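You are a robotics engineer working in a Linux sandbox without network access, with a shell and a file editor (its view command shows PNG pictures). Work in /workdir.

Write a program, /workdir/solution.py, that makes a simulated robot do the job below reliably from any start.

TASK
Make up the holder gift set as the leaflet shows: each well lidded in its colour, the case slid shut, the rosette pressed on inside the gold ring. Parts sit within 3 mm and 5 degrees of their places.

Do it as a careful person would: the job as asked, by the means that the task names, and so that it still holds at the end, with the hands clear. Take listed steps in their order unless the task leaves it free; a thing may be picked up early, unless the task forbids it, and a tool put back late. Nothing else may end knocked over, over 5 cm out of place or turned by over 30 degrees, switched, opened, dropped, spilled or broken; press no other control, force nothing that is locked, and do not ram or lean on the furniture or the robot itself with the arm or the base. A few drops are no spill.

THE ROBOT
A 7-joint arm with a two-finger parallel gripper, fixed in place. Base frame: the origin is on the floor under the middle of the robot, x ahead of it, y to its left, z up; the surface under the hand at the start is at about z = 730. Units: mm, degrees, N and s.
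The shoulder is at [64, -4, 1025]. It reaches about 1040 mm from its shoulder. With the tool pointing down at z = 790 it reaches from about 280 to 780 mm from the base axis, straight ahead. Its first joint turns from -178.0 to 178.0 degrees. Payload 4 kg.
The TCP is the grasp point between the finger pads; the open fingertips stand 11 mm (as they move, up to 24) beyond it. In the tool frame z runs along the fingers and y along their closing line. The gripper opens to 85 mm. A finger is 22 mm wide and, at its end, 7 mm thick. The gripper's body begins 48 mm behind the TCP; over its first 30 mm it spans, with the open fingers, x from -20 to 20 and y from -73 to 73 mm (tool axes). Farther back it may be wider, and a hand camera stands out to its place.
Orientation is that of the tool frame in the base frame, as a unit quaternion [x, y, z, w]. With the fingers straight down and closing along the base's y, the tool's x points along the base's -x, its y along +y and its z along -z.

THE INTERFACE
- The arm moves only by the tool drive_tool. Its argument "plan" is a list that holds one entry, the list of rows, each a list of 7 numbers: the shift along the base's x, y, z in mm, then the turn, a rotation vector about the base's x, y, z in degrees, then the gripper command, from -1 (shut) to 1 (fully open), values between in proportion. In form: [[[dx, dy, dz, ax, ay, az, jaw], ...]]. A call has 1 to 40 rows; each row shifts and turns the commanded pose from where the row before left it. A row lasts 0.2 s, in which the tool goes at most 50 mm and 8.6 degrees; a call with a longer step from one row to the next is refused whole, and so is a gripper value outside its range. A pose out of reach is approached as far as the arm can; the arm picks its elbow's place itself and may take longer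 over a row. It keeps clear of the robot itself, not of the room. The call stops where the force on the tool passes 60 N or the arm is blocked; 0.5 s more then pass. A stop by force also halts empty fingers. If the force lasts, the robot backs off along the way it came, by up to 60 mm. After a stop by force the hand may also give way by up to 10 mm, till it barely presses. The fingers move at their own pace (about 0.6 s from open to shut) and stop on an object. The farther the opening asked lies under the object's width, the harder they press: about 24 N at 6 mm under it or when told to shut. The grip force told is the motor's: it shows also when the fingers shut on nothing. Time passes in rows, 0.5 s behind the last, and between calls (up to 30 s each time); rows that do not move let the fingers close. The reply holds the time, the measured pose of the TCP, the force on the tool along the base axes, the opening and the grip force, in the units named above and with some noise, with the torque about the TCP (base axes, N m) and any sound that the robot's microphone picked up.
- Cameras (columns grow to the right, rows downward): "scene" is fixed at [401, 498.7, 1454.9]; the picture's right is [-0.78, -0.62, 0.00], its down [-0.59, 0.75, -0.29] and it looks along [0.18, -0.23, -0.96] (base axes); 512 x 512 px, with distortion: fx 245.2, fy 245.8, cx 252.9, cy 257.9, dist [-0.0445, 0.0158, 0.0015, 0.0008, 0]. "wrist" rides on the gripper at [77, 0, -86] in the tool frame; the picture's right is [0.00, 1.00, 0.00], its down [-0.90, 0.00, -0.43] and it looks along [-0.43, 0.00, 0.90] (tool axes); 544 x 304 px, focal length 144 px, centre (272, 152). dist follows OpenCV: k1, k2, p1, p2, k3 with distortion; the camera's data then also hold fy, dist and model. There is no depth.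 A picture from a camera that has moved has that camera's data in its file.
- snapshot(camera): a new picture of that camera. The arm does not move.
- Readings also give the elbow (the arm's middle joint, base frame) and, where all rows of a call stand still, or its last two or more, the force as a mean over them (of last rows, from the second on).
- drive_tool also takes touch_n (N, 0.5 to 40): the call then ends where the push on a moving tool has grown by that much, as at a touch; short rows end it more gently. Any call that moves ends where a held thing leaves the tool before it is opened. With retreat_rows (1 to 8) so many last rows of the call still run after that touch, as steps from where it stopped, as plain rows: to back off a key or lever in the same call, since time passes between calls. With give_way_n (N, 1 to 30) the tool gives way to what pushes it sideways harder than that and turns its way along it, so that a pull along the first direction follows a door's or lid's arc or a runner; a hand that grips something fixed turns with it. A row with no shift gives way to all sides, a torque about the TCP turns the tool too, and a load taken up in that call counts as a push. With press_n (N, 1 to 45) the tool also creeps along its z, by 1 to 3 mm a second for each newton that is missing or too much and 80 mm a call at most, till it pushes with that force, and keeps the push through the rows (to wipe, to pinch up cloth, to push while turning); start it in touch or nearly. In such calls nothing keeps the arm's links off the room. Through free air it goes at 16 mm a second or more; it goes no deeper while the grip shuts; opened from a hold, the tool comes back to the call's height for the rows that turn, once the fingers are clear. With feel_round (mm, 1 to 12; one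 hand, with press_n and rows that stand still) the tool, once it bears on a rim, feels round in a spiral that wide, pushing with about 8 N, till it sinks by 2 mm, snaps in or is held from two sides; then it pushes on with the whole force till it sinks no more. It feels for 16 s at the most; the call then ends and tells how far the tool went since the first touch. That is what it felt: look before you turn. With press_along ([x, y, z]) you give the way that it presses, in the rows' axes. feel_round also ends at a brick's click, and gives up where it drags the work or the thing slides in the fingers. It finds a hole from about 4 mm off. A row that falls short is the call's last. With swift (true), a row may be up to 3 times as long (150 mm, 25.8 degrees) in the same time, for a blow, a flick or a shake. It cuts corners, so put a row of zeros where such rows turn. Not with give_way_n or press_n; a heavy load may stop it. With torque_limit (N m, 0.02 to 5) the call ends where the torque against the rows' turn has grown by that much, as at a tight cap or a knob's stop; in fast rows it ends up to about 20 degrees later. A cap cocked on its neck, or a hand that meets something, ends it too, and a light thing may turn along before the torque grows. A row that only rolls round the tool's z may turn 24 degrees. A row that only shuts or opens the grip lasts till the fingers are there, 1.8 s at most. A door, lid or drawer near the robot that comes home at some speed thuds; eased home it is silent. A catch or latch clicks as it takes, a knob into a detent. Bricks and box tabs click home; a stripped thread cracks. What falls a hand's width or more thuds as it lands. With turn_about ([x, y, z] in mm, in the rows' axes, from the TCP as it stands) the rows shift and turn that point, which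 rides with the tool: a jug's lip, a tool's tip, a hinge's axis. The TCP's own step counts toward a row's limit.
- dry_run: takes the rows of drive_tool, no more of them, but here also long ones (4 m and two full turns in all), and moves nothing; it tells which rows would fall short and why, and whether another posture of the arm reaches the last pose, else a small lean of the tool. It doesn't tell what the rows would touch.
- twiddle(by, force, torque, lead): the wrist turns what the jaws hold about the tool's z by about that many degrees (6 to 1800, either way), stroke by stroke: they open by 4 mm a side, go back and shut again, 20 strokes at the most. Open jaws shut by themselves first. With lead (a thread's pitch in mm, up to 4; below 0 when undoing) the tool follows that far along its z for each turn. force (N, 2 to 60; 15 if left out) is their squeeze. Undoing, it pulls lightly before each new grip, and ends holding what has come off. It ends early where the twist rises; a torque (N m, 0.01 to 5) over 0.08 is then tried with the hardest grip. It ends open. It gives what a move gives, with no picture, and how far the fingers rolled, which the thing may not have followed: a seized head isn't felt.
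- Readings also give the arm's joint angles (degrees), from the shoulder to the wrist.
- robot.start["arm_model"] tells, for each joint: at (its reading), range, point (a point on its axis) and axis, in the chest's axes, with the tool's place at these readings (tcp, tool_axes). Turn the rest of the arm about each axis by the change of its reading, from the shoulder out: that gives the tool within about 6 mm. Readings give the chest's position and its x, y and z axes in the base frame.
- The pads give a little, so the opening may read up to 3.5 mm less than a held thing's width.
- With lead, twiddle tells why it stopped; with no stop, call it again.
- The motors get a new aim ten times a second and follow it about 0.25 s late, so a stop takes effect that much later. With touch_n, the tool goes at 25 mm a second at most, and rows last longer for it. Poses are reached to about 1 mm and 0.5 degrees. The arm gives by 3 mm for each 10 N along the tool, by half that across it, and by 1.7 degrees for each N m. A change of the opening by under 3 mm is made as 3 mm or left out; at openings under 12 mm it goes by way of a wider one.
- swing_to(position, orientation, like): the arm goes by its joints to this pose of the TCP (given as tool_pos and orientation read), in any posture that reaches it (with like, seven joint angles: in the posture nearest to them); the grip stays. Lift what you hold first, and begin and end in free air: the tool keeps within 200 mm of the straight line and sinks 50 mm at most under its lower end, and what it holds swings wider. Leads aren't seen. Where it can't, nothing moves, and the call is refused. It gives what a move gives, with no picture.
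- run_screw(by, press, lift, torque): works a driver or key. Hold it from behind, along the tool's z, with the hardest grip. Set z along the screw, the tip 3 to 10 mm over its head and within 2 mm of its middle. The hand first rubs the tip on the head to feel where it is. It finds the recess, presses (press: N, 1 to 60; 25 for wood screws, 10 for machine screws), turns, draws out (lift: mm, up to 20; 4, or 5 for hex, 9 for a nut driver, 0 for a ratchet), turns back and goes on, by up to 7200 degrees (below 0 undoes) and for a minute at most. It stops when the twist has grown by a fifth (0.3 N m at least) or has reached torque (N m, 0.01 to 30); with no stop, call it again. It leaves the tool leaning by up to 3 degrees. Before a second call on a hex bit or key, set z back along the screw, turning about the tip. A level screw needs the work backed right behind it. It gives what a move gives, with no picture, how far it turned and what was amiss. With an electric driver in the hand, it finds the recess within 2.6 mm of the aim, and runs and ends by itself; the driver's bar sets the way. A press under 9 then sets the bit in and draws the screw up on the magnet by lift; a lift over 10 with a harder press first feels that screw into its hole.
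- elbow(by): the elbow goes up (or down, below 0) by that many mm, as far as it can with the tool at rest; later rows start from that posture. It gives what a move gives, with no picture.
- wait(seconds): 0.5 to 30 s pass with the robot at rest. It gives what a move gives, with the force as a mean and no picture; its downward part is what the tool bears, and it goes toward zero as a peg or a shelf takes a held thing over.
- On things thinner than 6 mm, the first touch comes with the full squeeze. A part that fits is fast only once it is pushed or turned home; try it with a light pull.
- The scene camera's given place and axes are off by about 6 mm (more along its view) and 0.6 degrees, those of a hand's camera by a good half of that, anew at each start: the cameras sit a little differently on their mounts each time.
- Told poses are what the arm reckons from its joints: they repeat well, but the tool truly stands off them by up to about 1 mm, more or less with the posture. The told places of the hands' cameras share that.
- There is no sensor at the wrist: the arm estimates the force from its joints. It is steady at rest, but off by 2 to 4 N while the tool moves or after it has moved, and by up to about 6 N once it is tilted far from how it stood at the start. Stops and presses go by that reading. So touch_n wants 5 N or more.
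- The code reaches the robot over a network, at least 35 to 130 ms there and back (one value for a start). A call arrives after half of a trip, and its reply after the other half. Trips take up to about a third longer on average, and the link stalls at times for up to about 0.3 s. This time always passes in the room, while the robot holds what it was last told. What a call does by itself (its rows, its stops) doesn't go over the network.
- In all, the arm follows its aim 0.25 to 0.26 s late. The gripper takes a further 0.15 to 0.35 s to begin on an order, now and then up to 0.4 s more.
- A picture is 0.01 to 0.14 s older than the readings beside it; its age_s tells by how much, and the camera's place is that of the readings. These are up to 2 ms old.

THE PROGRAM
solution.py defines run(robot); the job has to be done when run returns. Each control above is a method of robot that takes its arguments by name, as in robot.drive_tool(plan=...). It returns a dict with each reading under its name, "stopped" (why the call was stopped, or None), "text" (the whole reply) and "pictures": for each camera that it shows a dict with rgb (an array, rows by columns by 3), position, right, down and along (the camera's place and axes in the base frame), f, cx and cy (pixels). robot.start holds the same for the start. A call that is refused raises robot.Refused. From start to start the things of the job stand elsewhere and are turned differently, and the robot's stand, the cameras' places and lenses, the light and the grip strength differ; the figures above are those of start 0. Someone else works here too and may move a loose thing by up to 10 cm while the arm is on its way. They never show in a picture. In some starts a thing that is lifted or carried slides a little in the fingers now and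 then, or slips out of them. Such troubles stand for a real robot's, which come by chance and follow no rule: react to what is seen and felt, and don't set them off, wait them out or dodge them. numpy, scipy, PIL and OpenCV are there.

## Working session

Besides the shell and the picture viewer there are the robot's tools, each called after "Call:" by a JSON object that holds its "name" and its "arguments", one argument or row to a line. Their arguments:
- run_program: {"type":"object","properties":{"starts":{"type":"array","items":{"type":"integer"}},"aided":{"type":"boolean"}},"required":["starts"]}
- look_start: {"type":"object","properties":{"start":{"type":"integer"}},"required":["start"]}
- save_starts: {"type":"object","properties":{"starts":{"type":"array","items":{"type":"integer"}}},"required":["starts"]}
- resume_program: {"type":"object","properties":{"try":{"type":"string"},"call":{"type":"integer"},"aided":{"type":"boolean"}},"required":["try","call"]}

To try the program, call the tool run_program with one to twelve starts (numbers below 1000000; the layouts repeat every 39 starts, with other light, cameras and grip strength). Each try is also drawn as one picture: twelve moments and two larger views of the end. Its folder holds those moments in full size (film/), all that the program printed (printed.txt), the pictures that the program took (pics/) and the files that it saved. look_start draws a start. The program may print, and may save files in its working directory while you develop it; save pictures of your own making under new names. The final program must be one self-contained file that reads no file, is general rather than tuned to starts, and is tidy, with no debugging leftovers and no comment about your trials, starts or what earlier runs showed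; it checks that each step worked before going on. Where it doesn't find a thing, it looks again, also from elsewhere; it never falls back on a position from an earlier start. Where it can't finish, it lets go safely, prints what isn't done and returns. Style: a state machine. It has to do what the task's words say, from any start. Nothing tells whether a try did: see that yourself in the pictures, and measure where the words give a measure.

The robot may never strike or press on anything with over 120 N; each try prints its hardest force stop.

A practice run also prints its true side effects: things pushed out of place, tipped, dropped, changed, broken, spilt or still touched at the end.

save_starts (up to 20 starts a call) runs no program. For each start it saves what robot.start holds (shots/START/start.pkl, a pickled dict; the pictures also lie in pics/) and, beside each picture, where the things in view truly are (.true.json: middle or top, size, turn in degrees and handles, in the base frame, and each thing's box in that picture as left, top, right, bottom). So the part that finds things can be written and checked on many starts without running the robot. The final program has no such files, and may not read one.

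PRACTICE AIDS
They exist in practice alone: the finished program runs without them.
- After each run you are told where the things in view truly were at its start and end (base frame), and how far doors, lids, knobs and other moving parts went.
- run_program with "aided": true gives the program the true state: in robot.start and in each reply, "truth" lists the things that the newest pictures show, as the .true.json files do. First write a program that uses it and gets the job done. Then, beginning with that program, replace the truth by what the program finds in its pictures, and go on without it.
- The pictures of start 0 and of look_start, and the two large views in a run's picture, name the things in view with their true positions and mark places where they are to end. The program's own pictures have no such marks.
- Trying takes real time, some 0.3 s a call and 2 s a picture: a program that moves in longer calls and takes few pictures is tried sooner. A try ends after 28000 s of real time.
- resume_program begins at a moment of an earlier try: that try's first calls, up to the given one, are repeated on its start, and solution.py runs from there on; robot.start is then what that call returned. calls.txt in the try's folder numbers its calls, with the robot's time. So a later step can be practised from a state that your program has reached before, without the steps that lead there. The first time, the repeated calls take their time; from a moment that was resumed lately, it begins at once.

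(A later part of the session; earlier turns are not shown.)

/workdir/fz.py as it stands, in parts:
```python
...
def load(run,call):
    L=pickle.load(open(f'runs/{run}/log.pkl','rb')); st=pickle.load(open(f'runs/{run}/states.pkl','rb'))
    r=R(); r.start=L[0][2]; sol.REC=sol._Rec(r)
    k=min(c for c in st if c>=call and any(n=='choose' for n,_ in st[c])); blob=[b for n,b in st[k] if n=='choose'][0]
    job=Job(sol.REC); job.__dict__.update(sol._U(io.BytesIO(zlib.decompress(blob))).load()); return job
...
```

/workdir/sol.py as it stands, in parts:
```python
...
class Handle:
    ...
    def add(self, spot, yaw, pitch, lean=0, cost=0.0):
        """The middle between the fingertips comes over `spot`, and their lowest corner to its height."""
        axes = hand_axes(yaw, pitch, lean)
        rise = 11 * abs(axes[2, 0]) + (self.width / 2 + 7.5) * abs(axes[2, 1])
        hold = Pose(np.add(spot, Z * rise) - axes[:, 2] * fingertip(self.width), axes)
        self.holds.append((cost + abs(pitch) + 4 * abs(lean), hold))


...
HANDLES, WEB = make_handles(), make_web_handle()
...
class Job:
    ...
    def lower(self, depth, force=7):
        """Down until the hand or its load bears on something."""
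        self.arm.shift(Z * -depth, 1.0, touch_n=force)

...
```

Call:
{"name": "run_program", "arguments": {
  "starts": [8060,8067],
  "aided": true
}}

```text
start 8060: the program ran to its end; ended at 506 s after 279 calls; force stops 0; side effects: none; picture: runs/106_start8060/film.png
truly, at the start (base frame, mm): waxed holder block middle [460.0, 591.0, 746.0], turned 90.0 degrees; waxed holder block middle [298.0, 287.0, 746.0], turned 48.0 degrees; waxed holder block middle [397.0, 235.0, 746.0], turned 116.0 degrees; knobbed lid middle [355.0, 171.0, 743.0], turned 42.0 degrees; knobbed lid middle [553.0, 126.0, 743.0], turned -37.0 degrees; knobbed lid middle [481.0, 102.0, 743.0], turned -73.0 degrees; knobbed lid middle [258.0, 408.0, 743.0], turned 24.0 degrees; knobbed lid middle [716.0, 180.0, 743.0], turned 64.0 degrees; knobbed lid middle [524.0, 216.0, 743.0], turned -45.0 degrees; sliding fretwork lid middle [648.0, -3.0, 752.0], turned -45.0 degrees; stick-on rosette middle [406.0, 425.0, 740.0], turned -26.0 degrees; presentation case middle [561.0, 320.0, 766.0], turned -45.0 degrees; wooden collar middle [136.0, 519.0, 754.0], turned -49.0 degrees; narrow ribbon reel middle [95.0, 560.0, 763.0], turned 130.0 degrees
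truly, at the end (base frame, mm): waxed holder block middle [610.0, 271.0, 752.0], turned 45.0 degrees; waxed holder block middle [511.0, 370.0, 752.0], turned 45.0 degrees; knobbed lid middle [526.0, 384.0, 775.0], turned 58.0 degrees; knobbed lid middle [495.0, 354.0, 775.0], turned 10.0 degrees; knobbed lid middle [625.0, 285.0, 774.0], turned 79.0 degrees; knobbed lid middle [594.0, 254.0, 775.0], turned -60.0 degrees; sliding fretwork lid middle [563.0, 318.0, 802.0], turned -45.0 degrees; stick-on rosette middle [562.0, 322.0, 806.0], turned 136.0 degrees; presentation case middle [560.0, 321.0, 766.0], turned -45.0 degrees; leaflet middle [766.0, 423.0, 863.0], turned -40.0 degrees

start 8067: the program ran to its end; ended at 578 s after 334 calls; force stops 0; side effects: none; picture: runs/106_start8067/film.png
truly, at the start (base frame, mm): waxed holder block middle [274.0, 266.0, 746.0], turned -139.0 degrees; waxed holder block middle [321.0, 473.0, 746.0], turned 33.0 degrees; waxed holder block middle [408.0, 162.0, 746.0], turned 47.0 degrees; knobbed lid middle [422.0, 49.0, 743.0], turned 139.0 degrees; knobbed lid middle [618.0, 22.0, 743.0], turned -51.0 degrees; knobbed lid middle [527.0, -4.0, 743.0], turned -39.0 degrees; knobbed lid middle [503.0, 149.0, 743.0], turned 17.0 degrees; knobbed lid middle [395.0, 343.0, 743.0], turned -146.0 degrees; knobbed lid middle [526.0, 79.0, 743.0], turned 41.0 degrees; sliding fretwork lid middle [713.0, -131.0, 752.0], turned -31.0 degrees; stick-on rosette middle [512.0, 394.0, 740.0], turned -111.0 degrees; presentation case middle [596.0, 214.0, 766.0], turned -45.0 degrees
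truly, at the end (base frame, mm): waxed holder block middle [546.0, 263.0, 752.0], turned -135.0 degrees; waxed holder block middle [645.0, 165.0, 752.0], turned 45.0 degrees; knobbed lid middle [630.0, 149.0, 775.0], turned 139.0 degrees; knobbed lid middle [530.0, 247.0, 775.0], turned 33.0 degrees; knobbed lid middle [661.0, 180.0, 775.0], turned -176.0 degrees; knobbed lid middle [562.0, 278.0, 774.0], turned 56.0 degrees; sliding fretwork lid middle [598.0, 212.0, 802.0], turned -45.0 degrees; stick-on rosette middle [595.0, 215.0, 806.0], turned -120.0 degrees; presentation case middle [595.0, 215.0, 766.0], turned -45.0 degrees; leaflet middle [732.0, 438.0, 863.0], turned -57.0 degrees
```

```bash
cd /workdir && cat > solution.py <<'E'
def run(robot):
    s=robot.start
    print(s['text'][:900])
    print([ (t['name'],t['centre'],t['tilt']) for t in s.get('truth') or [] if 'rosette' in t['name']])
E
sed -n '/def run(self)/,/states: getting to know/p' src/h_job.py | head -125; awk '$1>=225' runs/105_start8067/calls.txt | awk '{printf "%s:%s:%s ", $1,$2,substr($4,1,1)}'
```

```text
    def run(self):
        state = self.find_case
        while state:
            checkpoint(self, state)  # DEV
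            try:
                state = state()
            except Lost:
                state = self.recover
            except (GiveUp, self.robot.Refused) as trouble:
                print("Stopped:", trouble)
                state = None if state == self.finish else self.finish
        for step in self.steps:
            if not step.result:
                print("Not done:", step.name)

    # ---- moving and looking

    def look(self, margin=4):
        picture = self.robot.snapshot(camera="wrist")["pictures"]["wrist"]
        return View(picture, self.eye, self.arm.opening, margin)

    def check_grip(self):
        arm = self.arm
        if self.laden and (arm.opening < self.handle.width - 5 or arm.squeeze < 0.5 and arm.mean_squeeze() < 0.25):
            self.laden = False
            raise Lost

    def go(self, *goals, **options):
        """A move through free air, which has to end at the last goal with the load still in the fingers."""
        for failures in range(4):
            arrived = self.arm.move(*goals, **options)
            self.check_grip()
            if arrived:
                return
            if failures and self.arm.flipped:
                self.right_wrist()
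            goals = goals[int(np.argmin([np.linalg.norm(goal.p - self.arm.pose.p) for goal in goals])):]
        raise GiveUp("the arm is blocked")

    def right_wrist(self):
        """Turn a flipped wrist back.  The hand swings wide on the way, so that is done high above the table."""
        high = within_reach(self.arm.aim.shifted(Z * max(0, SHOULDER[2] - self.arm.aim.p[2])))
        self.arm.move(high)
        for lift in (70, 0, 130, -50):
            if self.arm.unwind(within_reach(high.shifted(Z * lift))):
                break

    def rise(self, height):
        self.go(within_reach(self.arm.aim.shifted(Z * height)), step=max(8.0, height / 5))

    def travel(self, goal, height=TRAVEL):
        """Up, across and down; from and to the back of the table by way of the case's line."""
        def lifted(pose):
            return within_reach(pose.shifted(Z * max(height - pose.p[2], 0)))

        def drawn_in(pose, limit):
            return pose.shifted(-frame.R[:, 1] * max(frame.inverse()(pose.p)[1] - limit, 0))

        if self.arm.flipped and not self.laden:
            self.right_wrist()
        frame, ends = self.bench.frame, [lifted(self.arm.aim), lifted(goal)]
        between = [drawn_in(end, 20) for end in ends] if gap(ends[0].p, ends[1].p) > 80 else []
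        way = [ends[0], *between, ends[1]]
        way = [pose for pose, last in zip(way, [self.arm.aim] + way) if np.abs(pose.p - last.p).max() > 2 or pose.yaw != last.yaw]
        self.go(*way, goal)

    def ferry(self, goal):
        """Carry the long cover to a pose; it turns about its middle, over the open table."""
        start = self.arm.aim @ self.hold.inverse()
        clearing = self.bench.case.pose(X * 270) - self.bench.frame.R[:, 1] * 150
        way = [flat(*spot[:2], FERRY, yaw) for spot, yaw in ((clearing, start.yaw), (clearing, goal.yaw), (goal.p, goal.yaw))]
        self.go(*(within_reach(pose @ self.hold) for pose in [*way, goal]), step=22, about=self.hold.inverse().p)

    def look_from(self, x, y, height, pitch=0.0):
        """A picture with the camera over a spot of the bench."""
        frame = self.bench.frame
        self.travel(camera_over(frame((x, y, height)), frame.yaw + 90, pitch))
        return self.look()

    def look_at(self, point, height, pitch=0.0):
        """A picture from as nearly above the point as the arm and the leaflets allow."""
        x, y, _ = self.bench.frame.inverse()(point)
        for back in range(0, 200, 25):
            hand = camera_over(self.bench.frame((x, max(y, -170) - back, height)), self.bench.frame.yaw + 90, pitch)
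            if crowding(hand, FULL_OPENING, self.solids()) == 0:
                break
        self.travel(hand, min(TRAVEL, hand.p[2]))
        return self.look()

    def ease(self, hand):
        self.go(hand, step=6, spin=2)

    def lower(self, depth, force=7):
        """Down until the hand or its load bears on something."""
        self.arm.shift(Z * -depth, 1.0, touch_n=force)

    def let_go(self):
        self.laden = False
        self.arm.grip(self.handle.release)
        self.rise(28)

    # ---- what is known

    def wanted(self):
        return {step.kind for step in self.steps if not step.result}

    def placed(self, but=None):
        return [solid for step in self.steps if step.result and step is not but for solid in step.result.solids]

    def solids(self, but=None):
        return self.bench.solids(but) + self.placed()

    def place_of(self, step):
        """Where the step's part belongs, given how the part below it has come to lie."""
        place = self.bench.case.pose @ step.place
        if step.base and step.base.result:
            ideal, actual = self.bench.case.pose @ step.base.place, step.base.result.pose
            actual = flat(*actual.p[:2], ideal.p[2], ideal.yaw + wrap(actual.yaw - ideal.yaw, 180))
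            place = actual @ ideal.inverse() @ place
        return place

    def goals(self):
        """The poses at which the carried part may arrive."""
        kind, place = self.step.kind, self.place_of(self.step)
        if kind is COVER:
225:398.4:d 226:399.2:d 227:403.8:d 228:406.3:d 229:407.1:d 230:408.8:d 231:411.1:d 232:411.2:s 233:413.6:d 234:413.7:s 235:417.0:d 236:419.3:d 237:426.6:d 238:427.4:d 239:429.2:d 240:431.6:d 241:431.6:s 242:435.0:d 243:437.4:d 244:446.4:d 245:447.6:d 246:449.4:d 247:452.6:d 248:452.6:s 249:456.2:d 250:458.6:d 251:463.3:d 252:464.1:d 253:465.8:d 254:469.4:d 255:469.4:s 256:471.6:d 257:473.9:d 258:476.9:d 259:477.6:d 260:479.4:d 261:480.9:d 262:481.0:s 263:485.0:d 264:485.9:d 265:488.5:d 266:490.1:d 267:491.5:d 268:492.8:d 269:494.2:d 270:495.6:d 271:496.9:d 272:498.2:d 273:499.6:d 274:500.9:d 275:502.3:d 276:503.6:d 277:505.0:d 278:506.1:w 279:507.1:w 280:508.2:w 281:509.5:d 282:511.0:d 283:512.3:d 284:514.1:d 285:515.4:d 286:516.8:d 287:518.1:d 288:519.5:d 289:520.8:d 290:522.2:d 291:523.5:d 292:524.9:d 293:526.2:d 294:527.6:d 295:528.9:d 296:530.3:d 297:531.6:d 298:533.0:d 299:534.3:d 300:535.7:d 301:537.0:d 302:538.4:d 303:539.7:d 304:541.1:d 305:542.4:d 306:543.8:d 307:545.1:d 308:546.5:d 309:548.6:d 310:550.6:d 311:554.9:d 312:555.0:s 313:559.0:d 314:559.8:d 315:562.3:d 316:563.9:d 317:565.2:d 318:566.6:d 319:567.9:d 320:569.3:d 321:570.6:d 322:572.0:d 323:573.3:d 324:574.7:d 325:576.0:d 326:577.4:d 327:578.7:d 328:580.1:d 329:581.4:d 330:582.8:d 331:584.1:d 332:585.5:d 333:586.8:d 334:588.2:d 335:589.5:d 336:590.9:d 337:592.2:d 338:593.5:d 339:594.9:d 340:596.2:d 341:597.6:d 342:599.0:d 343:600.3:d 344:601.7:d 345:603.0:d 346:604.4:d 347:605.7:d 348:607.0:d 349:608.4:d 350:609.7:d 351:611.1:d 352:612.4:d 353:613.8:d 354:615.1:d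 355:616.6:d 356:618.4:d 357:620.5:d 358:624.9:d 359:625.0:s 360:626.8:d 361:629.1:d 362:630.9:d 363:631.6:d 364:633.4:d 365:634.9:d 366:634.9:s 367:636.5:d 368:638.9:d 369:641.7:d 370:642.4:d 371:644.2:d 372:645.6:d 373:645.6:s 374:647.7:d 375:650.2:d 376:652.8:d 377:653.5:d 378:655.3:d 379:657.1:d 380:657.2:s 381:661.2:d 382:662.2:d 383:664.7:d 384:666.5:d 385:667.9:d 386:669.2:d 387:670.6:d 388:671.9:d 389:673.3:d 390:674.6:d 391:676.0:d 392:677.3:d 393:678.7:d 394:680.0:d 395:681.4:d 396:682.7:d 397:684.1:d 398:685.4:d 399:686.8:d 400:688.1:d 401:689.5:d 402:690.5:w 403:691.6:w 404:692.6:w 405:694.0:d 406:695.3:d 407:696.4:w 408:697.4:w 409:698.5:w 410:700.0:d 411:701.3:d 412:702.4:w 413:703.4:w 414:704.5:w 415:705.8:d 416:707.2:d 417:708.2:w 418:709.3:w 419:710.4:w 420:711.8:d 421:713.5:d 422:714.6:w 423:715.6:w 424:716.7:w 425:717.6:d 426:718.7:w 427:719.7:w 428:720.8:w 429:722.5:d 430:724.3:d 431:728.7:d 432:728.7:s 433:729.9:d 434:730.0:s 435:731.3:d 436:733.7:d 437:735.6:d 438:736.4:d 439:738.3:d 440:739.6:d 441:739.7:s 442:743.7:d 443:744.5:d 444:747.0:d 445:748.8:d 446:750.1:d 447:751.5:d 448:752.8:d 449:754.2:d 450:755.5:d 451:756.9:d 452:758.2:d 453:759.6:d 454:760.9:d 455:762.3:d 456:763.6:d 457:765.0:d 458:766.3:d 459:767.7:d 460:769.0:d 461:770.4:d 462:771.7:d 463:773.1:d 464:774.4:d 465:775.8:d 466:777.2:d 467:778.5:d 468:779.9:d 469:781.2:d 470:782.5:d 471:783.9:d 472:785.2:d 473:786.6:d 474:788.0:d 475:789.3:d 476:790.7:d 477:792.0:d 478:793.4:d 479:794.7:d 480:796.1:d 481:797.4:d 482:798.8:d 483:800.1:d 484:801.5:d 485:802.5:w 486:803.6:w 487:804.6:w 488:805.6:d 489:807.3:d 490:810.7:d 491:810.8:s 492:812.3:d 493:814.0:d 494:815.9:d 495:817.5:d 496:819.2:d 497:819.3:s 498:823.3:d 499:823.4:s 500:827.2:d 501:829.3:d 502:831.1:d 503:832.6:d 504:834.3:d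 505:835.3:d 506:838.2:d 507:839.8:d 508:840.5:d 509:842.3:d 510:846.2:d 511:846.3:s 512:848.3:d 513:849.2:d 514:853.8:d 515:855.4:d 516:856.3:d 517:858.2:d 518:858.3:s 519:860.3:d 520:860.3:s 521:862.4:d 
```

Call:
{"name": "resume_program", "arguments": {
  "try": "105_start8060",
  "call": 245,
  "aided": true
}}

```text
start 8060: the program ran to its end; ended at 444 s after 0 calls; force stops 0; side effects: none; picture: runs/107_start8060/film.png
truly, at the start (base frame, mm): waxed holder block middle [460.0, 591.0, 746.0], turned 90.0 degrees; waxed holder block middle [298.0, 287.0, 746.0], turned 48.0 degrees; waxed holder block middle [397.0, 235.0, 746.0], turned 116.0 degrees; knobbed lid middle [355.0, 171.0, 743.0], turned 42.0 degrees; knobbed lid middle [553.0, 126.0, 743.0], turned -37.0 degrees; knobbed lid middle [481.0, 102.0, 743.0], turned -73.0 degrees; knobbed lid middle [258.0, 408.0, 743.0], turned 24.0 degrees; knobbed lid middle [716.0, 180.0, 743.0], turned 64.0 degrees; knobbed lid middle [524.0, 216.0, 743.0], turned -45.0 degrees; sliding fretwork lid middle [648.0, -3.0, 752.0], turned -45.0 degrees; stick-on rosette middle [406.0, 425.0, 740.0], turned -26.0 degrees; presentation case middle [561.0, 320.0, 766.0], turned -45.0 degrees; wooden collar middle [136.0, 519.0, 754.0], turned -49.0 degrees; narrow ribbon reel middle [95.0, 560.0, 763.0], turned 130.0 degrees
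truly, at the end (base frame, mm): sliding fretwork lid middle [563.0, 318.0, 802.0], turned -45.0 degrees; stick-on rosette middle [147.0, 361.0, 740.0], turned -41.0 degrees; wooden collar middle [136.0, 519.0, 754.0], turned -49.0 degrees; narrow ribbon reel middle [95.0, 560.0, 763.0], turned 130.0 degrees; narrow ribbon reel middle [54.0, 601.0, 763.0], turned 130.0 degrees; narrow ribbon reel middle [13.0, 642.0, 763.0], turned 130.0 degrees; presentation case middle [559.0, 320.0, 766.0], turned -45.0 degrees
t: 443.7
tool_pos: [156.0, 371.0, 831.5]
orientation: [0.914, 0.405, 0.003, 0.004]
wrist_force: [1.5, 0.3, 0.1]
moment: [0.01, 0.02, -0.02]
gripper_width: 52.3
grasp_force: 0.0
joint angles: [112.0, 36.5, 52.6, 117.1, -40.0, 46.3, 12.4]
elbow: [-28.0, 239.0, 1360.0]
out of reach, approached as far as the arm can: row 2 (row 2: the arm would meet the robot's body; short by 2.0 mm and 7.0 degrees)
joints allow a turn about the tool's z of: [0.0, 0.0]
chest position: [-0.2, 0.0, 1024.8]
chest axes: [[1.0, 0.0, 0.0], [0.0, 1.0, 0.0], [0.0, 0.0, 1.0]]
[('stick-on rosette', [147.0, 361.0, 740.0], 0)]
```

```bash
cd /workdir && cat > el.py <<'E'
import sys,glob,pickle,numpy as np
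for d in sorted(sum((glob.glob(f'runs/{a}_*') for a in sys.argv[1:]),[])):
    try: L=pickle.load(open(d+'/log.pkl','rb'))
    except Exception: continue
    J=np.array([o['joint angles'] for n,k,o in L if 'joint angles' in o])
    short=[i for i,(n,k,o) in enumerate(L) if 'out of reach' in o['text']]
    body=[i for i,(n,k,o) in enumerate(L) if "robot's body" in o['text']]
    print(d[5:],len(L),'j3',J[::max(1,len(J)//14),2].round().astype(int),'max',np.abs(J[:,2]).max(),'j5',np.abs(J[:,4]).max(),'short',len(short),'body',body[:5])
E
python3 el.py 106 103 056 057 058 059 060 070 071 072 073 074 075 076 077 078 079 080 | cut -c1-190 | head -70
```

```text
056_start11 408 j3 [-32  -4  -4   4   0   3  -4  -6 -12 -59 -35 -71 -50 -14 -40] max 73.4 j5 58.9 short 0 body []
056_start14 385 j3 [ -2 -15 -11  -7  -5 -16  -9 -12 -37 -27  -1 -11 -14 -14  11] max 38.7 j5 44.8 short 0 body []
056_start15 281 j3 [  0 -19 -16 -15 -17 -14 -10  -6 -16 -15 -14 -25  -6 -34  -8] max 34.9 j5 107.6 short 0 body []
056_start16 310 j3 [-93 -34 -30 -30 -31 -25 -20 -25 -27 -43 -12 -33 -36 -38 -12] max 92.6 j5 113.8 short 0 body []
056_start18 358 j3 [  0 -16 -27 -21  -2  -5  -4 -18   0   8 -57 -71 -51  23 -36] max 73.7 j5 66.0 short 0 body []
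056_start35 300 j3 [ -2 -12 -10  -9  -6  -5  -7  -8  -5 -20 -58 -49   0  -3   2] max 58.1 j5 24.1 short 0 body []
057_start19 74 j3 [ 41 -21 -13 -30 -12 -28 -28 -28 -45 -44 -27 -27  -8  -6  11 -26 -26] max 46.5 j5 43.7 short 0 body []
057_start20 84 j3 [  1  -8  -5 -33 -31 -34 -30 -30 -28 -29 -22 -21  10 -29 -20 -18  11 -24
 -24] max 34.5 j5 32.4 short 0 body []
057_start21 78 j3 [ -2 -10  -4 -28 -14 -23 -18 -16 -20 -20 -33 -18 -35 -28 -16 -18 -16] max 35.1 j5 34.9 short 0 body []
057_start22 74 j3 [-26 -10  -6 -12 -11 -16 -16 -15 -15 -14 -13 -13 -24 -23  -9 -14 -13] max 25.9 j5 24.0 short 0 body []
057_start23 74 j3 [-29 -17 -11 -17 -16 -20 -20 -18 -26 -26 -18 -18 -18 -18  14 -20 -17] max 31.2 j5 27.2 short 0 body []
058_start24 204 j3 [  1  -5 -10  -7  -5  -9  -8  -8  -8  -8 -32  -6 -10 -41  -6 -19] max 40.6 j5 38.0 short 0 body []
058_start25 222 j3 [-65 -29 -28 -25 -25 -20 -20 -25 -26   9 -17 -23 -24   9 -13] max 65.0 j5 31.1 short 0 body []
058_start27 203 j3 [-90 -19 -22  -6 -22 -20 -14 -19 -42 -15 -24 -17 -24 -40 -12 -21] max 90.3 j5 41.6 short 0 body []
058_start28 216 j3 [ -4 -19 -33 -17 -12 -32 -28 -20 -32 -30 -25 -30 -13 -26   9] max 34.3 j5 36.3 short 0 body []
059_start1 369 j3 [ 31 -30 -28   8 -43 -57 -50 -62 -64 -48 -53 -47 -30 -53 -50] max 93.4 j5 130.4 short 0 body []
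059_start2 295 j3 [ -6 -14 -18  -9  -8  -8 -10  -6  -3 -24 -10 -13   5  15  15] max 36.3 j5 38.5 short 0 body []
059_start3 717 j3 [ -3  -9   3   0  15  26  24  40  45 -61 -70 -65 -66 -61 -62] max 80.0 j5 151.8 short 0 body []
059_start4 309 j3 [ -3 -26 -24 -33 -20 -13 -13  -7  -1   1  39  18  15  19  15] max 50.9 j5 39.1 short 0 body []
060_start1 111 j3 [-58 -54 -43 -46 -46 -50 -50 -49 -47 -42 -48 -41 -46 -50 -50 -50] max 63.9 j5 123.3 short 0 body []
070_start20 100 j3 [-43 -41 -40 -40 -39 -39 -38 -37 -37 -36 -36 -35 -34 -34 -34] max 43.4 j5 34.4 short 0 body []
071_start25 399 j3 [-37 -34 -33 -32 -32 -31 -32 -33 -32 -30 -30 -31 -30 -30 -31] max 36.7 j5 30.4 short 0 body []
072_start23 54 j3 [ 9  9 16  9  9  9  9  9  9  9  9  9  6  9  9  6  9] max 15.9 j5 18.3 short 0 body []
073_start23 17 j3 [ 9  9 10  6 10  6  7  7 11] max 10.6 j5 6.6 short 5 body []
074_start20 659 j3 [-43 -37 -33 -34 -32 -29 -26 -25 -23 -18 -18 -16 -15 -15 -14] max 43.4 j5 34.7 short 0 body []
075_start23 50 j3 [9 9 9 9 9 9 9 9 9 9 9 9 9 9 9 9 9 9 9 9 9 9 9 9 9 9 9] max 8.8 j5 6.8 short 0 body []
076_start23 109 j3 [9 9 9 9 9 9 9 9 9 9 9 9 9 9 9] max 9.0 j5 7.1 short 0 body []
077_start23 79 j3 [9 9 9 9 9 9 9 9 9 9 8 9 9 9 9] max 8.8 j5 6.8 short 0 body []
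078_start23 253 j3 [  9   9   9   9   9   8   8   9   9   9   9   9   9   9 -11] max 17.8 j5 20.0 short 0 body []
079_start23 150 j3 [  9   9   9   9   9   9   9   9   9   9 -12 -10 -22 -10  -1 -12] max 21.6 j5 19.5 short 0 body []
080_start29 284 j3 [ 32 -20 -12 -13  -7  -6  -6  -5  -5 -16 -14 -77 -55  16 -34] max 77.8 j5 78.1 short 0 body []
080_start30 314 j3 [ -4 -24 -21 -22 -12  -8 -15 -14 -13   4 -36 -20 -28 -26   2] max 41.6 j5 110.6 short 0 body []
080_start31 338 j3 [ -4 -14 -10  -9  -9  -2 -10  -5  -5 -25 -34 -54 -36 -47 -20] max 57.9 j5 104.8 short 0 body []
080_start32 359 j3 [ -3 -17 -14 -47  12   8  11  11  10  10 -31 -12 -12  -4 -16] max 46.9 j5 101.9 short 0 body []
080_start33 309 j3 [-44 -30 -27 -31 -18 -14 -22 -21 -20 -44 -34 -25 -26 -27  -9] max 61.1 j5 41.0 short 0 body []
080_start34 315 j3 [  1  -3  -2  -2   0  -1   2  -2  -3  -3  37  40  63  92 -30] max 110.7 j5 131.9 short 0 body []
080_start36 313 j3 [ -5 -12 -10 -11 -10  -5  -4  -7  -4  -4 -30  14   6   6  22] max 36.5 j5 31.8 short 0 body []
080_start37 332 j3 [ -1 -13 -11  -9  -8  -5  -8   2 -10 -21  17 -42 -31 -39 -10] max 47.4 j5 113.3 short 0 body []
080_start38 290 j3 [-63 -24 -22 -22 -19 -24 -22 -18 -12 -35 -28   1 -11 -11 -12] max 62.6 j5 106.2 short 0 body []
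103_start7026 317 j3 [  0 -12  -9  -9  -7  -8  -4  -7  -5  -7 -23 -11  -8  -8  -2] max 31.0 j5 29.2 short 0 body []
103_start7031 300 j3 [-62 -20 -18 -18  -6  -4 -10  -9  -5 -23 -39 -29 -25 -18] max 62.2 j5 38.5 short 0 body []
103_start7041 293 j3 [-81 -23 -21 -21 -19 -23 -22 -11 -12 -35  12 -32 -25 -21 -16] max 81.2 j5 106.3 short 0 body []
103_start7051 314 j3 [-55 -21 -18 -17  -8  -6 -13 -12  -3 -10 -38 -38 -35 -35 -30] max 55.7 j5 106.8 short 0 body []
103_start7053 304 j3 [-81 -30 -27 -30 -17 -15 -22 -21 -20 -15 -54 -48 -27 -23 -32] max 81.4 j5 61.4 short 0 body []
103_start7055 290 j3 [ -4 -13 -10 -10  -6  -5  -7  -8  -5  -7 -55 -15  -4  -5  -4] max 57.2 j5 26.5 short 0 body []
106_start8060 279 j3 [ -3 -39 -22 -22 -22 -18 -16 -19 -15 -15 -32 -26  16 -32  -5] max 62.5 j5 160.9 short 0 body []
106_start8067 335 j3 [ 46 -31 -25 -24 -20 -26 -12 -17  -6 -53 -60 -21 -22 -39 -42] max 65.2 j5 65.9 short 0 body []
```

```bash
cd /workdir && cat > solution.py <<'E'
def show(n,o):
    print(n,o['t'],o['tool_pos'],o['joint angles'],o['elbow'],o['stopped'],[l[:150] for l in o['text'].split('\n') if 'reach' in l or 'elbow' in l and ':' not in l[:7] or 'allow' in l])
def run(robot):
    show('s',robot.start)
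    j=52/85*2-1
    show('up',robot.drive_tool(plan=[[[0,0,20,0,0,0,j]]*3]))
    show('e',robot.elbow(by=200))
    show('e',robot.elbow(by=200))
    show('up',robot.drive_tool(plan=[[[0,0,20,0,0,0,j]]*3]))
    show('roll',robot.drive_tool(plan=[[[0,0,0,0,0,-8,j]]*10]))
    show('e',robot.elbow(by=200))
    show('roll',robot.drive_tool(plan=[[[0,0,0,0,0,8,j]]*20]))
    show('e',robot.elbow(by=200))
E
python3 - <<'E'
import json,glob
for d in ['runs/105_start8060']:
    for j in sorted(glob.glob(d+'/pics/*scene.json'))[:1]: print(json.load(open(j))['position'])
E
```

```text
[223.3, -495.9, 1458.0]
```

Call:
{"name": "resume_program", "arguments": {
  "try": "105_start8060",
  "call": 245
}}

```text
start 8060: the program ran to its end; ended at 454 s after 8 calls; force stops 0; side effects: none; picture: runs/108_start8060/film.png
truly, at the start (base frame, mm): waxed holder block middle [460.0, 591.0, 746.0], turned 90.0 degrees; waxed holder block middle [298.0, 287.0, 746.0], turned 48.0 degrees; waxed holder block middle [397.0, 235.0, 746.0], turned 116.0 degrees; knobbed lid middle [355.0, 171.0, 743.0], turned 42.0 degrees; knobbed lid middle [553.0, 126.0, 743.0], turned -37.0 degrees; knobbed lid middle [481.0, 102.0, 743.0], turned -73.0 degrees; knobbed lid middle [258.0, 408.0, 743.0], turned 24.0 degrees; knobbed lid middle [716.0, 180.0, 743.0], turned 64.0 degrees; knobbed lid middle [524.0, 216.0, 743.0], turned -45.0 degrees; sliding fretwork lid middle [648.0, -3.0, 752.0], turned -45.0 degrees; stick-on rosette middle [406.0, 425.0, 740.0], turned -26.0 degrees; presentation case middle [561.0, 320.0, 766.0], turned -45.0 degrees; wooden collar middle [136.0, 519.0, 754.0], turned -49.0 degrees; narrow ribbon reel middle [95.0, 560.0, 763.0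], turned 130.0 degrees
truly, at the end (base frame, mm): sliding fretwork lid middle [563.0, 318.0, 802.0], turned -45.0 degrees; stick-on rosette middle [147.0, 361.0, 740.0], turned -41.0 degrees; wooden collar middle [136.0, 519.0, 754.0], turned -49.0 degrees; narrow ribbon reel middle [95.0, 560.0, 763.0], turned 130.0 degrees; narrow ribbon reel middle [54.0, 601.0, 763.0], turned 130.0 degrees; narrow ribbon reel middle [13.0, 642.0, 763.0], turned 130.0 degrees; presentation case middle [559.0, 320.0, 766.0], turned -45.0 degrees
s 443.7 [156.0, 371.0, 831.5] [112.0, 36.5, 52.6, 117.1, -40.0, 46.3, 12.4] [-28.0, 239.0, 1360.0] None ["out of reach, approached as far as the arm can: row 2 (row 2: the arm would meet the robot's body; short by 2.0 mm and 7.0 degrees)", "joints allow a turn about the tool's z of: [0.0, 0.0]"]
up 444.5 [156.0, 371.0, 831.5] [112.0, 36.5, 52.6, 117.1, -40.0, 46.3, 12.4] [-28.0, 239.0, 1360.0] None ["out of reach, approached as far as the arm can: row 1 (row 1: the arm would meet the robot's body; short by 20.0 mm and 0.0 degrees)", "joints allow a turn about the tool's z of: [0.0, 0.0]"]
e 445.4 [156.0, 371.0, 831.5] [112.0, 36.5, 52.6, 117.1, -40.0, 46.3, 12.4] [-28.0, 239.0, 1360.0] None ['out of reach, approached as far as the arm can: row 1']
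e 446.3 [156.0, 371.0, 831.5] [112.0, 36.5, 52.6, 117.1, -40.0, 46.3, 12.4] [-28.0, 239.0, 1360.0] None ['out of reach, approached as far as the arm can: row 1']
up 447.1 [156.0, 371.0, 831.5] [112.0, 36.5, 52.6, 117.1, -40.0, 46.3, 12.4] [-28.0, 239.0, 1360.0] None ["out of reach, approached as far as the arm can: row 1 (row 1: the arm would meet the robot's body; short by 20.0 mm and 0.0 degrees)", "joints allow a turn about the tool's z of: [0.0, 0.0]"]
roll 449.9 [155.9, 370.8, 831.7] [111.9, 36.8, 53.2, 116.8, -40.6, 47.3, -66.7] [-28.1, 241.1, 1359.0] None ["joints allow a turn about the tool's z of: [0.0, 0.0]"]
e 450.8 [155.9, 370.8, 831.6] [111.9, 36.8, 53.2, 116.8, -40.6, 47.3, -66.6] [-28.0, 240.9, 1358.0] None ['out of reach, approached as far as the arm can: row 1']
roll 453.4 [156.0, 371.1, 831.5] [111.9, 36.5, 52.4, 116.9, -39.7, 46.4, 6.6] [-26.8, 238.9, 1360.0] None ["out of reach, approached as far as the arm can: row 10 (row 10: the arm would meet the robot's body; short by 0.0 mm and 5.0 degrees)", "joints allow a turn about the tool's z of: [0.0, 0.0]"]
e 454.3 [156.0, 371.1, 831.5] [111.9, 36.5, 52.4, 117.0, -39.7, 46.4, 6.5] [-26.8, 238.9, 1360.0] None ['out of reach, approached as far as the arm can: row 1']
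```

```bash
cd /workdir && ls runs/108_start8060/film runs/108_start8060/pics | head -30; python3 - <<'E'
import pickle,numpy as np
s=pickle.load(open('runs/106_start8060/log.pkl','rb'))
print(s[0][2]['arm_model'])
for i in range(226,262):
    n,k,o=s[i]
    if 'joint angles' in o: print(i,n,o['tool_pos'],o['joint angles'],o['elbow'],[l[-16:] for l in o['text'].split('\n') if 'allow' in l])
E
```

```text
runs/108_start8060/film:
00_443s.png
01_443s.png
02_443s.png
03_443s.png
04_443s.png
05_443s.png
06_454s.png
07_454s.png
08_454s.png
09_454s.png
10_454s.png
11_454s.png
{'at': [51.04, 18.61, -3.07, 84.38, 0.99, 77.04, 125.84], 'range': [[-175.0, 175.0], [-126.0, 126.0], [-175.0, 175.0], [2.0, 145.0], [-175.0, 175.0], [-117.0, 117.0], [-175.0, 175.0]], 'point': [[60.0, 0.0, -128.4], [64.2, -3.4, 0.0], [111.4, 44.8, 199.4], [148.4, 100.8, 398.9], [262.2, 269.2, 352.2], [322.5, 353.0, 328.4], [322.3, 353.1, 161.0]], 'axis': [[0.0, 0.0, 1.0], [-0.7776, 0.6288, 0.0], [-0.2007, -0.2482, -0.9477], [-0.8083, 0.5885, 0.0171], [-0.5704, -0.7901, 0.2244], [-0.8107, 0.5854, 0.0003], [0.0003, -0.0001, 1.0]], 'slides': [False, False, False, False, False, False, False], 'tcp': [322.2, 353.1, 18.9], 'tool_axes': [[-1.0, -0.0001, 0.0003], [-0.0001, 1.0, 0.0001], [-0.0003, 0.0001, -1.0]]}
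226 drive_tool [211.2, 382.7, 758.2] [109.7, 48.6, 17.2, 127.0, -95.2, -27.2, 10.6] [-41.2, 299.9, 1302.0] [': [20.0, -160.0]']
227 drive_tool [211.2, 382.3, 788.5] [108.6, 43.2, 15.8, 127.3, -101.6, -29.7, 19.4] [-26.9, 276.0, 1330.1] [': [40.0, -160.0]']
228 drive_tool [170.8, 357.9, 832.7] [40.5, 36.3, -46.4, 116.3, -141.4, -43.8, 114.6] [251.0, 154.0, 1367.1] [': [320.0, -90.0]']
230 drive_tool [171.1, 357.8, 1025.8] [26.5, 20.4, -62.5, 97.4, -160.9, -73.7, 132.2] [191.0, 55.0, 1421.1] [': [320.0, -90.0]']
231 swing_to [171.0, 357.2, 1024.7] [93.0, 10.6, 24.7, 99.5, -4.6, 70.7, -21.8] [62.0, 80.0, 1437.9] []
232 drive_tool [220.1, 409.6, 788.9] [81.6, 39.0, 19.3, 107.1, -19.8, 37.5, -5.4] [103.9, 263.1, 1350.1] [' [200.0, -260.0]']
233 drive_tool [219.8, 409.7, 756.0] [80.1, 42.8, 17.0, 107.9, -21.4, 32.7, -4.1] [114.9, 281.8, 1332.1] [' [210.0, -260.0]']
234 drive_tool [180.1, 369.8, 756.8] [82.9, 39.1, 15.5, 117.9, -22.5, 26.0, -5.3] [98.0, 264.1, 1349.9] [' [170.0, -270.0]']
235 drive_tool [183.7, 373.6, 757.0] [82.6, 39.4, 15.7, 117.0, -22.3, 26.7, -5.3] [100.2, 264.8, 1348.8] [' [180.0, -260.0]']
236 drive_tool [183.7, 373.4, 787.0] [84.3, 35.4, 18.0, 116.3, -20.0, 31.4, -7.2] [90.1, 244.1, 1366.1] [' [160.0, -260.0]']
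237 drive_tool [169.8, 358.9, 832.1] [89.0, 28.3, 22.0, 117.8, -17.1, 37.0, -10.6] [68.9, 202.0, 1394.1] [': [60.0, -270.0]']
239 drive_tool [147.8, 334.2, 787.7] [61.1, 34.5, -32.8, 138.3, 95.1, 29.9, -44.0] [179.1, 203.0, 1374.1] [' [130.0, -260.0]']
240 drive_tool [148.8, 335.6, 782.0] [61.1, 35.8, -32.6, 138.3, 97.4, 30.4, -46.0] [183.0, 210.1, 1367.8] [' [130.0, -290.0]']
241 drive_tool [155.1, 343.1, 752.6] [60.6, 42.5, -32.3, 137.6, 107.3, 33.8, -53.9] [204.3, 242.0, 1337.0] [' [130.0, -300.0]']
242 drive_tool [155.0, 343.1, 752.7] [60.4, 42.5, -32.3, 137.7, 107.7, 33.8, -53.7] [205.0, 242.1, 1337.1] [' [130.0, -300.0]']
243 drive_tool [155.0, 343.1, 752.7] [60.4, 42.5, -32.3, 137.7, 107.7, 33.8, -53.7] [205.0, 242.1, 1337.1] [' [130.0, -300.0]']
244 drive_tool [155.0, 343.1, 752.7] [60.4, 42.5, -32.3, 137.7, 107.7, 33.8, -53.7] [205.0, 242.1, 1337.1] [' [130.0, -300.0]']
245 drive_tool [155.0, 343.1, 752.7] [60.4, 42.5, -32.3, 137.7, 107.7, 33.7, -53.7] [205.0, 242.1, 1337.1] [' [130.0, -300.0]']
246 drive_tool [155.0, 343.1, 752.7] [60.4, 42.5, -32.3, 137.7, 107.7, 33.7, -53.7] [205.0, 242.1, 1337.1] [' [130.0, -300.0]']
247 drive_tool [155.0, 343.1, 752.7] [60.4, 42.5, -32.3, 137.7, 107.7, 33.8, -53.7] [205.0, 242.1, 1337.1] [' [130.0, -300.0]']
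248 drive_tool [155.0, 343.1, 752.7] [60.4, 42.5, -32.3, 137.7, 107.7, 33.7, -53.7] [205.0, 242.1, 1337.1] [' [130.0, -300.0]']
249 drive_tool [155.0, 343.1, 752.7] [60.4, 42.5, -32.3, 137.7, 107.7, 33.8, -53.7] [205.0, 242.1, 1337.1] [' [130.0, -300.0]']
250 drive_tool [155.0, 343.1, 752.7] [60.4, 42.5, -32.3, 137.7, 107.7, 33.7, -53.7] [205.0, 242.1, 1337.1] [' [130.0, -300.0]']
251 drive_tool [155.0, 343.1, 752.7] [60.4, 42.5, -32.3, 137.7, 107.7, 33.8, -53.7] [205.0, 242.1, 1337.1] [' [130.0, -300.0]']
252 drive_tool [155.0, 343.1, 752.7] [60.4, 42.5, -32.3, 137.7, 107.7, 33.7, -53.7] [205.0, 242.1, 1337.1] [' [130.0, -300.0]']
253 drive_tool [155.0, 343.1, 752.7] [60.4, 42.5, -32.3, 137.7, 107.7, 33.8, -53.7] [205.0, 242.1, 1337.1] [' [130.0, -300.0]']
254 wait [155.0, 343.1, 752.7] [60.4, 42.5, -32.3, 137.7, 107.7, 33.8, -53.7] [205.0, 242.1, 1337.1] []
255 wait [155.0, 343.1, 752.7] [60.4, 42.5, -32.3, 137.7, 107.7, 33.8, -53.7] [205.0, 242.1, 1337.1] []
256 wait [155.0, 343.1, 752.7] [60.4, 42.5, -32.3, 137.7, 107.7, 33.8, -53.7] [205.0, 242.1, 1337.1] []
257 drive_tool [154.5, 342.8, 767.4] [60.4, 39.2, -32.2, 137.5, 102.6, 31.6, -49.0] [195.2, 226.1, 1353.0] [' [130.0, -300.0]']
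258 drive_tool [190.9, 378.4, 767.0] [57.2, 39.8, -28.8, 130.1, 95.0, 27.6, -33.9] [210.0, 221.1, 1349.9] [' [140.0, -290.0]']
259 drive_tool [563.8, 324.4, 842.4] [31.9, 54.9, -3.5, 57.1, 4.4, 74.7, -79.9] [354.8, 176.9, 1267.0] [' [110.0, -280.0]']
261 drive_tool [564.1, 324.6, 826.7] [32.0, 55.9, -3.4, 58.0, 4.4, 72.8, -79.9] [358.0, 179.9, 1261.0] [' [120.0, -280.0]']ls: cannot access 'runs/108_start8060/pics': No such file or directory
```

View /workdir/runs/108_start8060/film/11_454s.png

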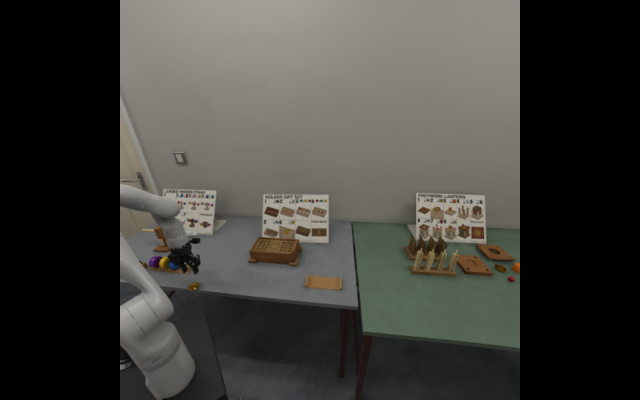

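```bash
cd /workdir && cat > solution.py <<'E'
import numpy as np
def show(n,o):
    print(n,o.get('t'),o.get('tool_pos'),o.get('joint angles'),o.get('elbow'),o['stopped'],[l[:150] for l in o['text'].split('\n') if 'reach' in l or 'allow' in l])
def run(robot):
    s=robot.start
    j=52/85*2-1
    for v in [(20,0,0),(-20,0,0),(0,20,0),(0,-20,0),(0,0,20),(0,0,-20),(100,100,0),(100,0,0),(0,100,0)]:
        print(v,robot.dry_run(plan=[[[*v,0,0,0,j]]])['text'][:230].replace('\n',' '))
    for dz in (0,30,100,190):
        try:
            p=np.add(s['tool_pos'],(0,0,dz)).tolist()
            show('swing',robot.swing_to(position=p,orientation=s['orientation'],like=[75,25,0,85,0,70,0]))
            break
        except robot.Refused as e: print(dz,'refused',str(e)[:300])
    show('up',robot.drive_tool(plan=[[[0,0,20,0,0,0,j]]*3]))
E
```

```text
(no output)
```

Call:
{"name": "resume_program", "arguments": {
  "try": "105_start8060",
  "call": 245
}}

```text
start 8060: the program ran to its end; ended at 448 s after 11 calls; force stops 0; side effects: none; picture: runs/109_start8060/film.png
truly, at the start (base frame, mm): waxed holder block middle [460.0, 591.0, 746.0], turned 90.0 degrees; waxed holder block middle [298.0, 287.0, 746.0], turned 48.0 degrees; waxed holder block middle [397.0, 235.0, 746.0], turned 116.0 degrees; knobbed lid middle [355.0, 171.0, 743.0], turned 42.0 degrees; knobbed lid middle [553.0, 126.0, 743.0], turned -37.0 degrees; knobbed lid middle [481.0, 102.0, 743.0], turned -73.0 degrees; knobbed lid middle [258.0, 408.0, 743.0], turned 24.0 degrees; knobbed lid middle [716.0, 180.0, 743.0], turned 64.0 degrees; knobbed lid middle [524.0, 216.0, 743.0], turned -45.0 degrees; sliding fretwork lid middle [648.0, -3.0, 752.0], turned -45.0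 degrees; stick-on rosette middle [406.0, 425.0, 740.0], turned -26.0 degrees; presentation case middle [561.0, 320.0, 766.0], turned -45.0 degrees; wooden collar middle [136.0, 519.0, 754.0], turned -49.0 degrees; narrow ribbon reel middle [95.0, 560.0, 763.0], turned 130.0 degrees
truly, at the end (base frame, mm): sliding fretwork lid middle [563.0, 318.0, 802.0], turned -45.0 degrees; stick-on rosette middle [147.0, 361.0, 740.0], turned -41.0 degrees; wooden collar middle [136.0, 519.0, 754.0], turned -49.0 degrees; narrow ribbon reel middle [95.0, 560.0, 763.0], turned 130.0 degrees; narrow ribbon reel middle [54.0, 601.0, 763.0], turned 130.0 degrees; narrow ribbon reel middle [13.0, 642.0, 763.0], turned 130.0 degrees; presentation case middle [559.0, 320.0, 766.0], turned -45.0 degrees
(20, 0, 0) every row is in reach
(-20, 0, 0) would fall short: row 1 (row 1: the arm would meet the robot's body; short by 20.0 mm and 0.0 degrees; another posture of the arm reaches the last pose)
(0, 20, 0) every row is in reach
(0, -20, 0) would fall short: row 1 (row 1: the arm would meet the robot's body; short by 20.0 mm and 0.0 degrees; another posture of the arm reaches the last pose)
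(0, 0, 20) would fall short: row 1 (row 1: the arm would meet the robot's body; short by 20.0 mm and 0.0 degrees; another posture of the arm reaches the last pose)
(0, 0, -20) every row is in reach
(100, 100, 0) every row is in reach
(100, 0, 0) every row is in reach
(0, 100, 0) every row is in reach
swing 446.8 [155.5, 371.1, 831.4] [93.0, 29.3, 23.3, 116.3, -17.0, 37.8, -11.0] [55.2, 208.1, 1389.9] None []
up 448.0 [156.2, 371.0, 891.5] [95.4, 22.5, 25.9, 112.2, -11.9, 48.0, -15.4] [50.9, 162.9, 1411.9] None ["joints allow a turn about the tool's z of: [0.0, -270.0]"]
```

```bash
cd /workdir && ls runs/105_start8067/pics | grep png | tail -24 | tr '\n' ' '; python3 - <<'E'
import glob,cv2,json,numpy as np
fs=sorted(glob.glob('runs/105_start8067/pics/*_wrist.png'))[-19:-4]
ts=[]
for f in fs:
    a=cv2.imread(f); m=json.load(open(f[:-3]+'json'))
    t=cv2.resize(a[105:205,222:322],(300,300),interpolation=cv2.INTER_CUBIC)
    cv2.putText(t,f.split('/')[-1][:3]+' '+str(np.round(m['position']).astype(int)),(4,16),0,0.5,(0,0,255),1); ts.append(t)
cv2.imwrite('m.png',np.vstack([np.hstack(ts[i:i+5]) for i in range(0,15,5)]))
E
```

```text
254_wrist.png 256_wrist.png 258_wrist.png 260_wrist.png 271_wrist.png 273_wrist.png 281_wrist.png 289_wrist.png 296_wrist.png 304_wrist.png 357_wrist.png 406_wrist.png 413_wrist.png 420_wrist.png 428_wrist.png 482_wrist.png 484_wrist.png 491_wrist.png 543_wrist.png 549_wrist.png 551_wrist.png 564_wrist.png 571_wrist.png 573_wrist.png 
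```

View /workdir/m.png

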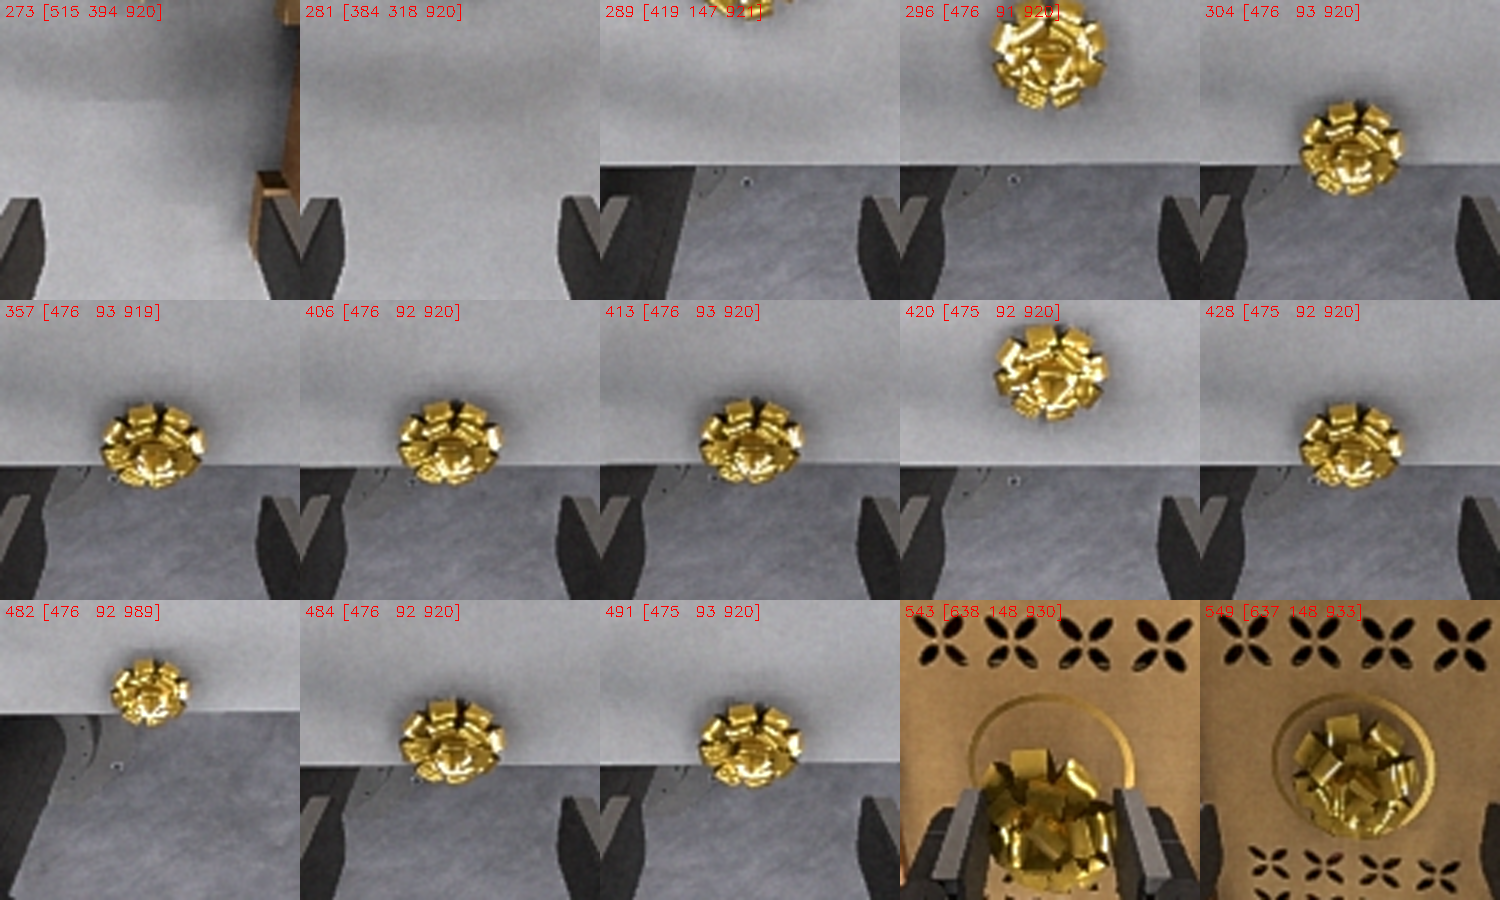

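```bash
cd /workdir && sed -n '/def handles_of/,/^FORK/p' src/g_plan.py | tail -22 | cut -c1-200; grep -n "ROSETTE:" -A7 src/g_plan.py | cut -c1-200 | head -30; cat > solution.py <<'E'
import numpy as np
def run(robot):
    s=robot.start
    def tr(o): return [(t['centre'],t['yaw'],t['tilt'],t.get('size')) for t in o.get('truth') or [] if 'rosette' in t['name']]
    print(s['tool_pos'],s['orientation'],s['gripper_width'],s['wrist_force'],tr(s))
    def grip(w): return robot.drive_tool(plan=[[[0,0,0,0,0,0,2*w/85-1]]*4])
    W=WIDTH
    for a in np.arange(W+5,W+0.5,-0.4):
        o1=grip(a+3.2); o=grip(a); f=[o['grasp_force']]
        if o['grasp_force']>0.4: f+=[robot.wait(seconds=0.5)['grasp_force'] for _ in range(3)]
        print(round(a,1),o1['gripper_width'],o1['grasp_force'],'|',o['t'],o['gripper_width'],f,o['wrist_force'],tr(o))
E
python3 - <<'E'
import sol
print([ (h.width,h.gape,h.release) for h in sol.HANDLES[sol.ROSETTE]][:2] if hasattr(sol,'HANDLES') else [n for n in dir(sol) if 'andle' in n.lower()])
E
```

```text
41:    return {BLOCK: block, COVER: cover, ROSETTE: rosette, **dict.fromkeys(LIDS.values(), lid)}
42-
43-
44-def make_web_handle():
45-    """A block can also be taken by the web between its wells, with a finger in each."""
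46-    web = Handle(9.5, 35, 30)
47-    for yaw, pitch in itertools.product((-90, 90), range(0, 21, 5)):
48-        web.add(turn(Z * yaw)[:, 0] * pitch / 10 + Z * 20, yaw, pitch)Traceback (most recent call last):
  File "<stdin>", line 2, in <module>
TypeError: 'Handle' object is not iterable
```

```bash
cd /workdir && sed -n 30,42p src/g_plan.py | cut -c1-200; python3 -c "
import sol; h=sol.HANDLES[sol.ROSETTE]; print(h.width,h.gape,h.release)"; cat exp15.py
```

```text
            spot = np.array([(LIP[0] + COVER_ENDS[1]) / 2, -side * back, 1.5])
            cover.add(spot, side * 90, pitch, cost=back / 2)
            for lean in (10, 15, 20, 25, 30) if pitch <= 10 else ():
                cover.add(spot + (3, 0, -lean / 10), side * 90, pitch, -side * lean, cost=back / 2)

    # The rosette's flanks slope too much to be pinched.  So the hand leans, with one pad flat on a flank and
    # the other reaching down past the opposite rim, which has to overhang the table's edge.
    for yaw, side in ((0, 1), (180, -1)):
        axes = hand_axes(yaw, 0, side * 18)
        reach = (0, -side * rosette.width / 2, 4.5 - fingertip(rosette.width))
        rosette.holds.append((0.0, Pose(-Y * ROSETTE_SIZE[0] + axes @ reach, axes)))
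    return {BLOCK: block, COVER: cover, ROSETTE: rosette, **dict.fromkeys(LIDS.values(), lid)}

37 52 48

def main(r):
    job=restore(); arm=job.arm; F=job.bench.frame
    def tr():
        t=[t for t in r.log[-1][2]['truth'] if 'rosette' in t['name']][0]
        return F.inverse()(t['centre']),t['tilt'],wrap(t['yaw']+45,45)
    job.hold=job.plan(job.target)[1]; hand=job.target.pose@job.hold
    arm.set_jaws(52); job.travel(hand@Pose(Z*-36),TABLE+90); job.ease(hand@Pose(Z*-30)); arm.move(hand,step=4,touch_n=5)
    for b in (41,40.5,40.25,40,39.75,39.5):
        for k in range(2):
            arm.grip(b+3.2); arm.grip(b); out=[(arm.opening,arm.squeeze)]
            for j in range(7):
                o=r.wait(seconds=0.5); out.append((o['gripper_width'],o['grasp_force']))
            note(b,out,*tr())
    for b in (40.25,40,39.5):
        arm.grip(b+3.2); arm.grip(b); r.wait(seconds=1)
        arm.move(hand.shifted(Z*14),step=8); note('up',b,arm.opening,arm.squeeze,*tr())
        for k in range(3):
            arm.move(hand.shifted(Z*100+F.R[:,1]*80+F.R[:,0]*150)); arm.move(hand.shifted(Z*14)); note('  back',arm.opening,arm.squeeze,*tr())
        arm.move(hand,step=3); arm.grip(46); note('  down',*tr())
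    arm.grip(52); arm.shift(Z*60)
```

```bash
cd /workdir && sed -i 's/WIDTH/37/' solution.py
```

```text
(no output)
```

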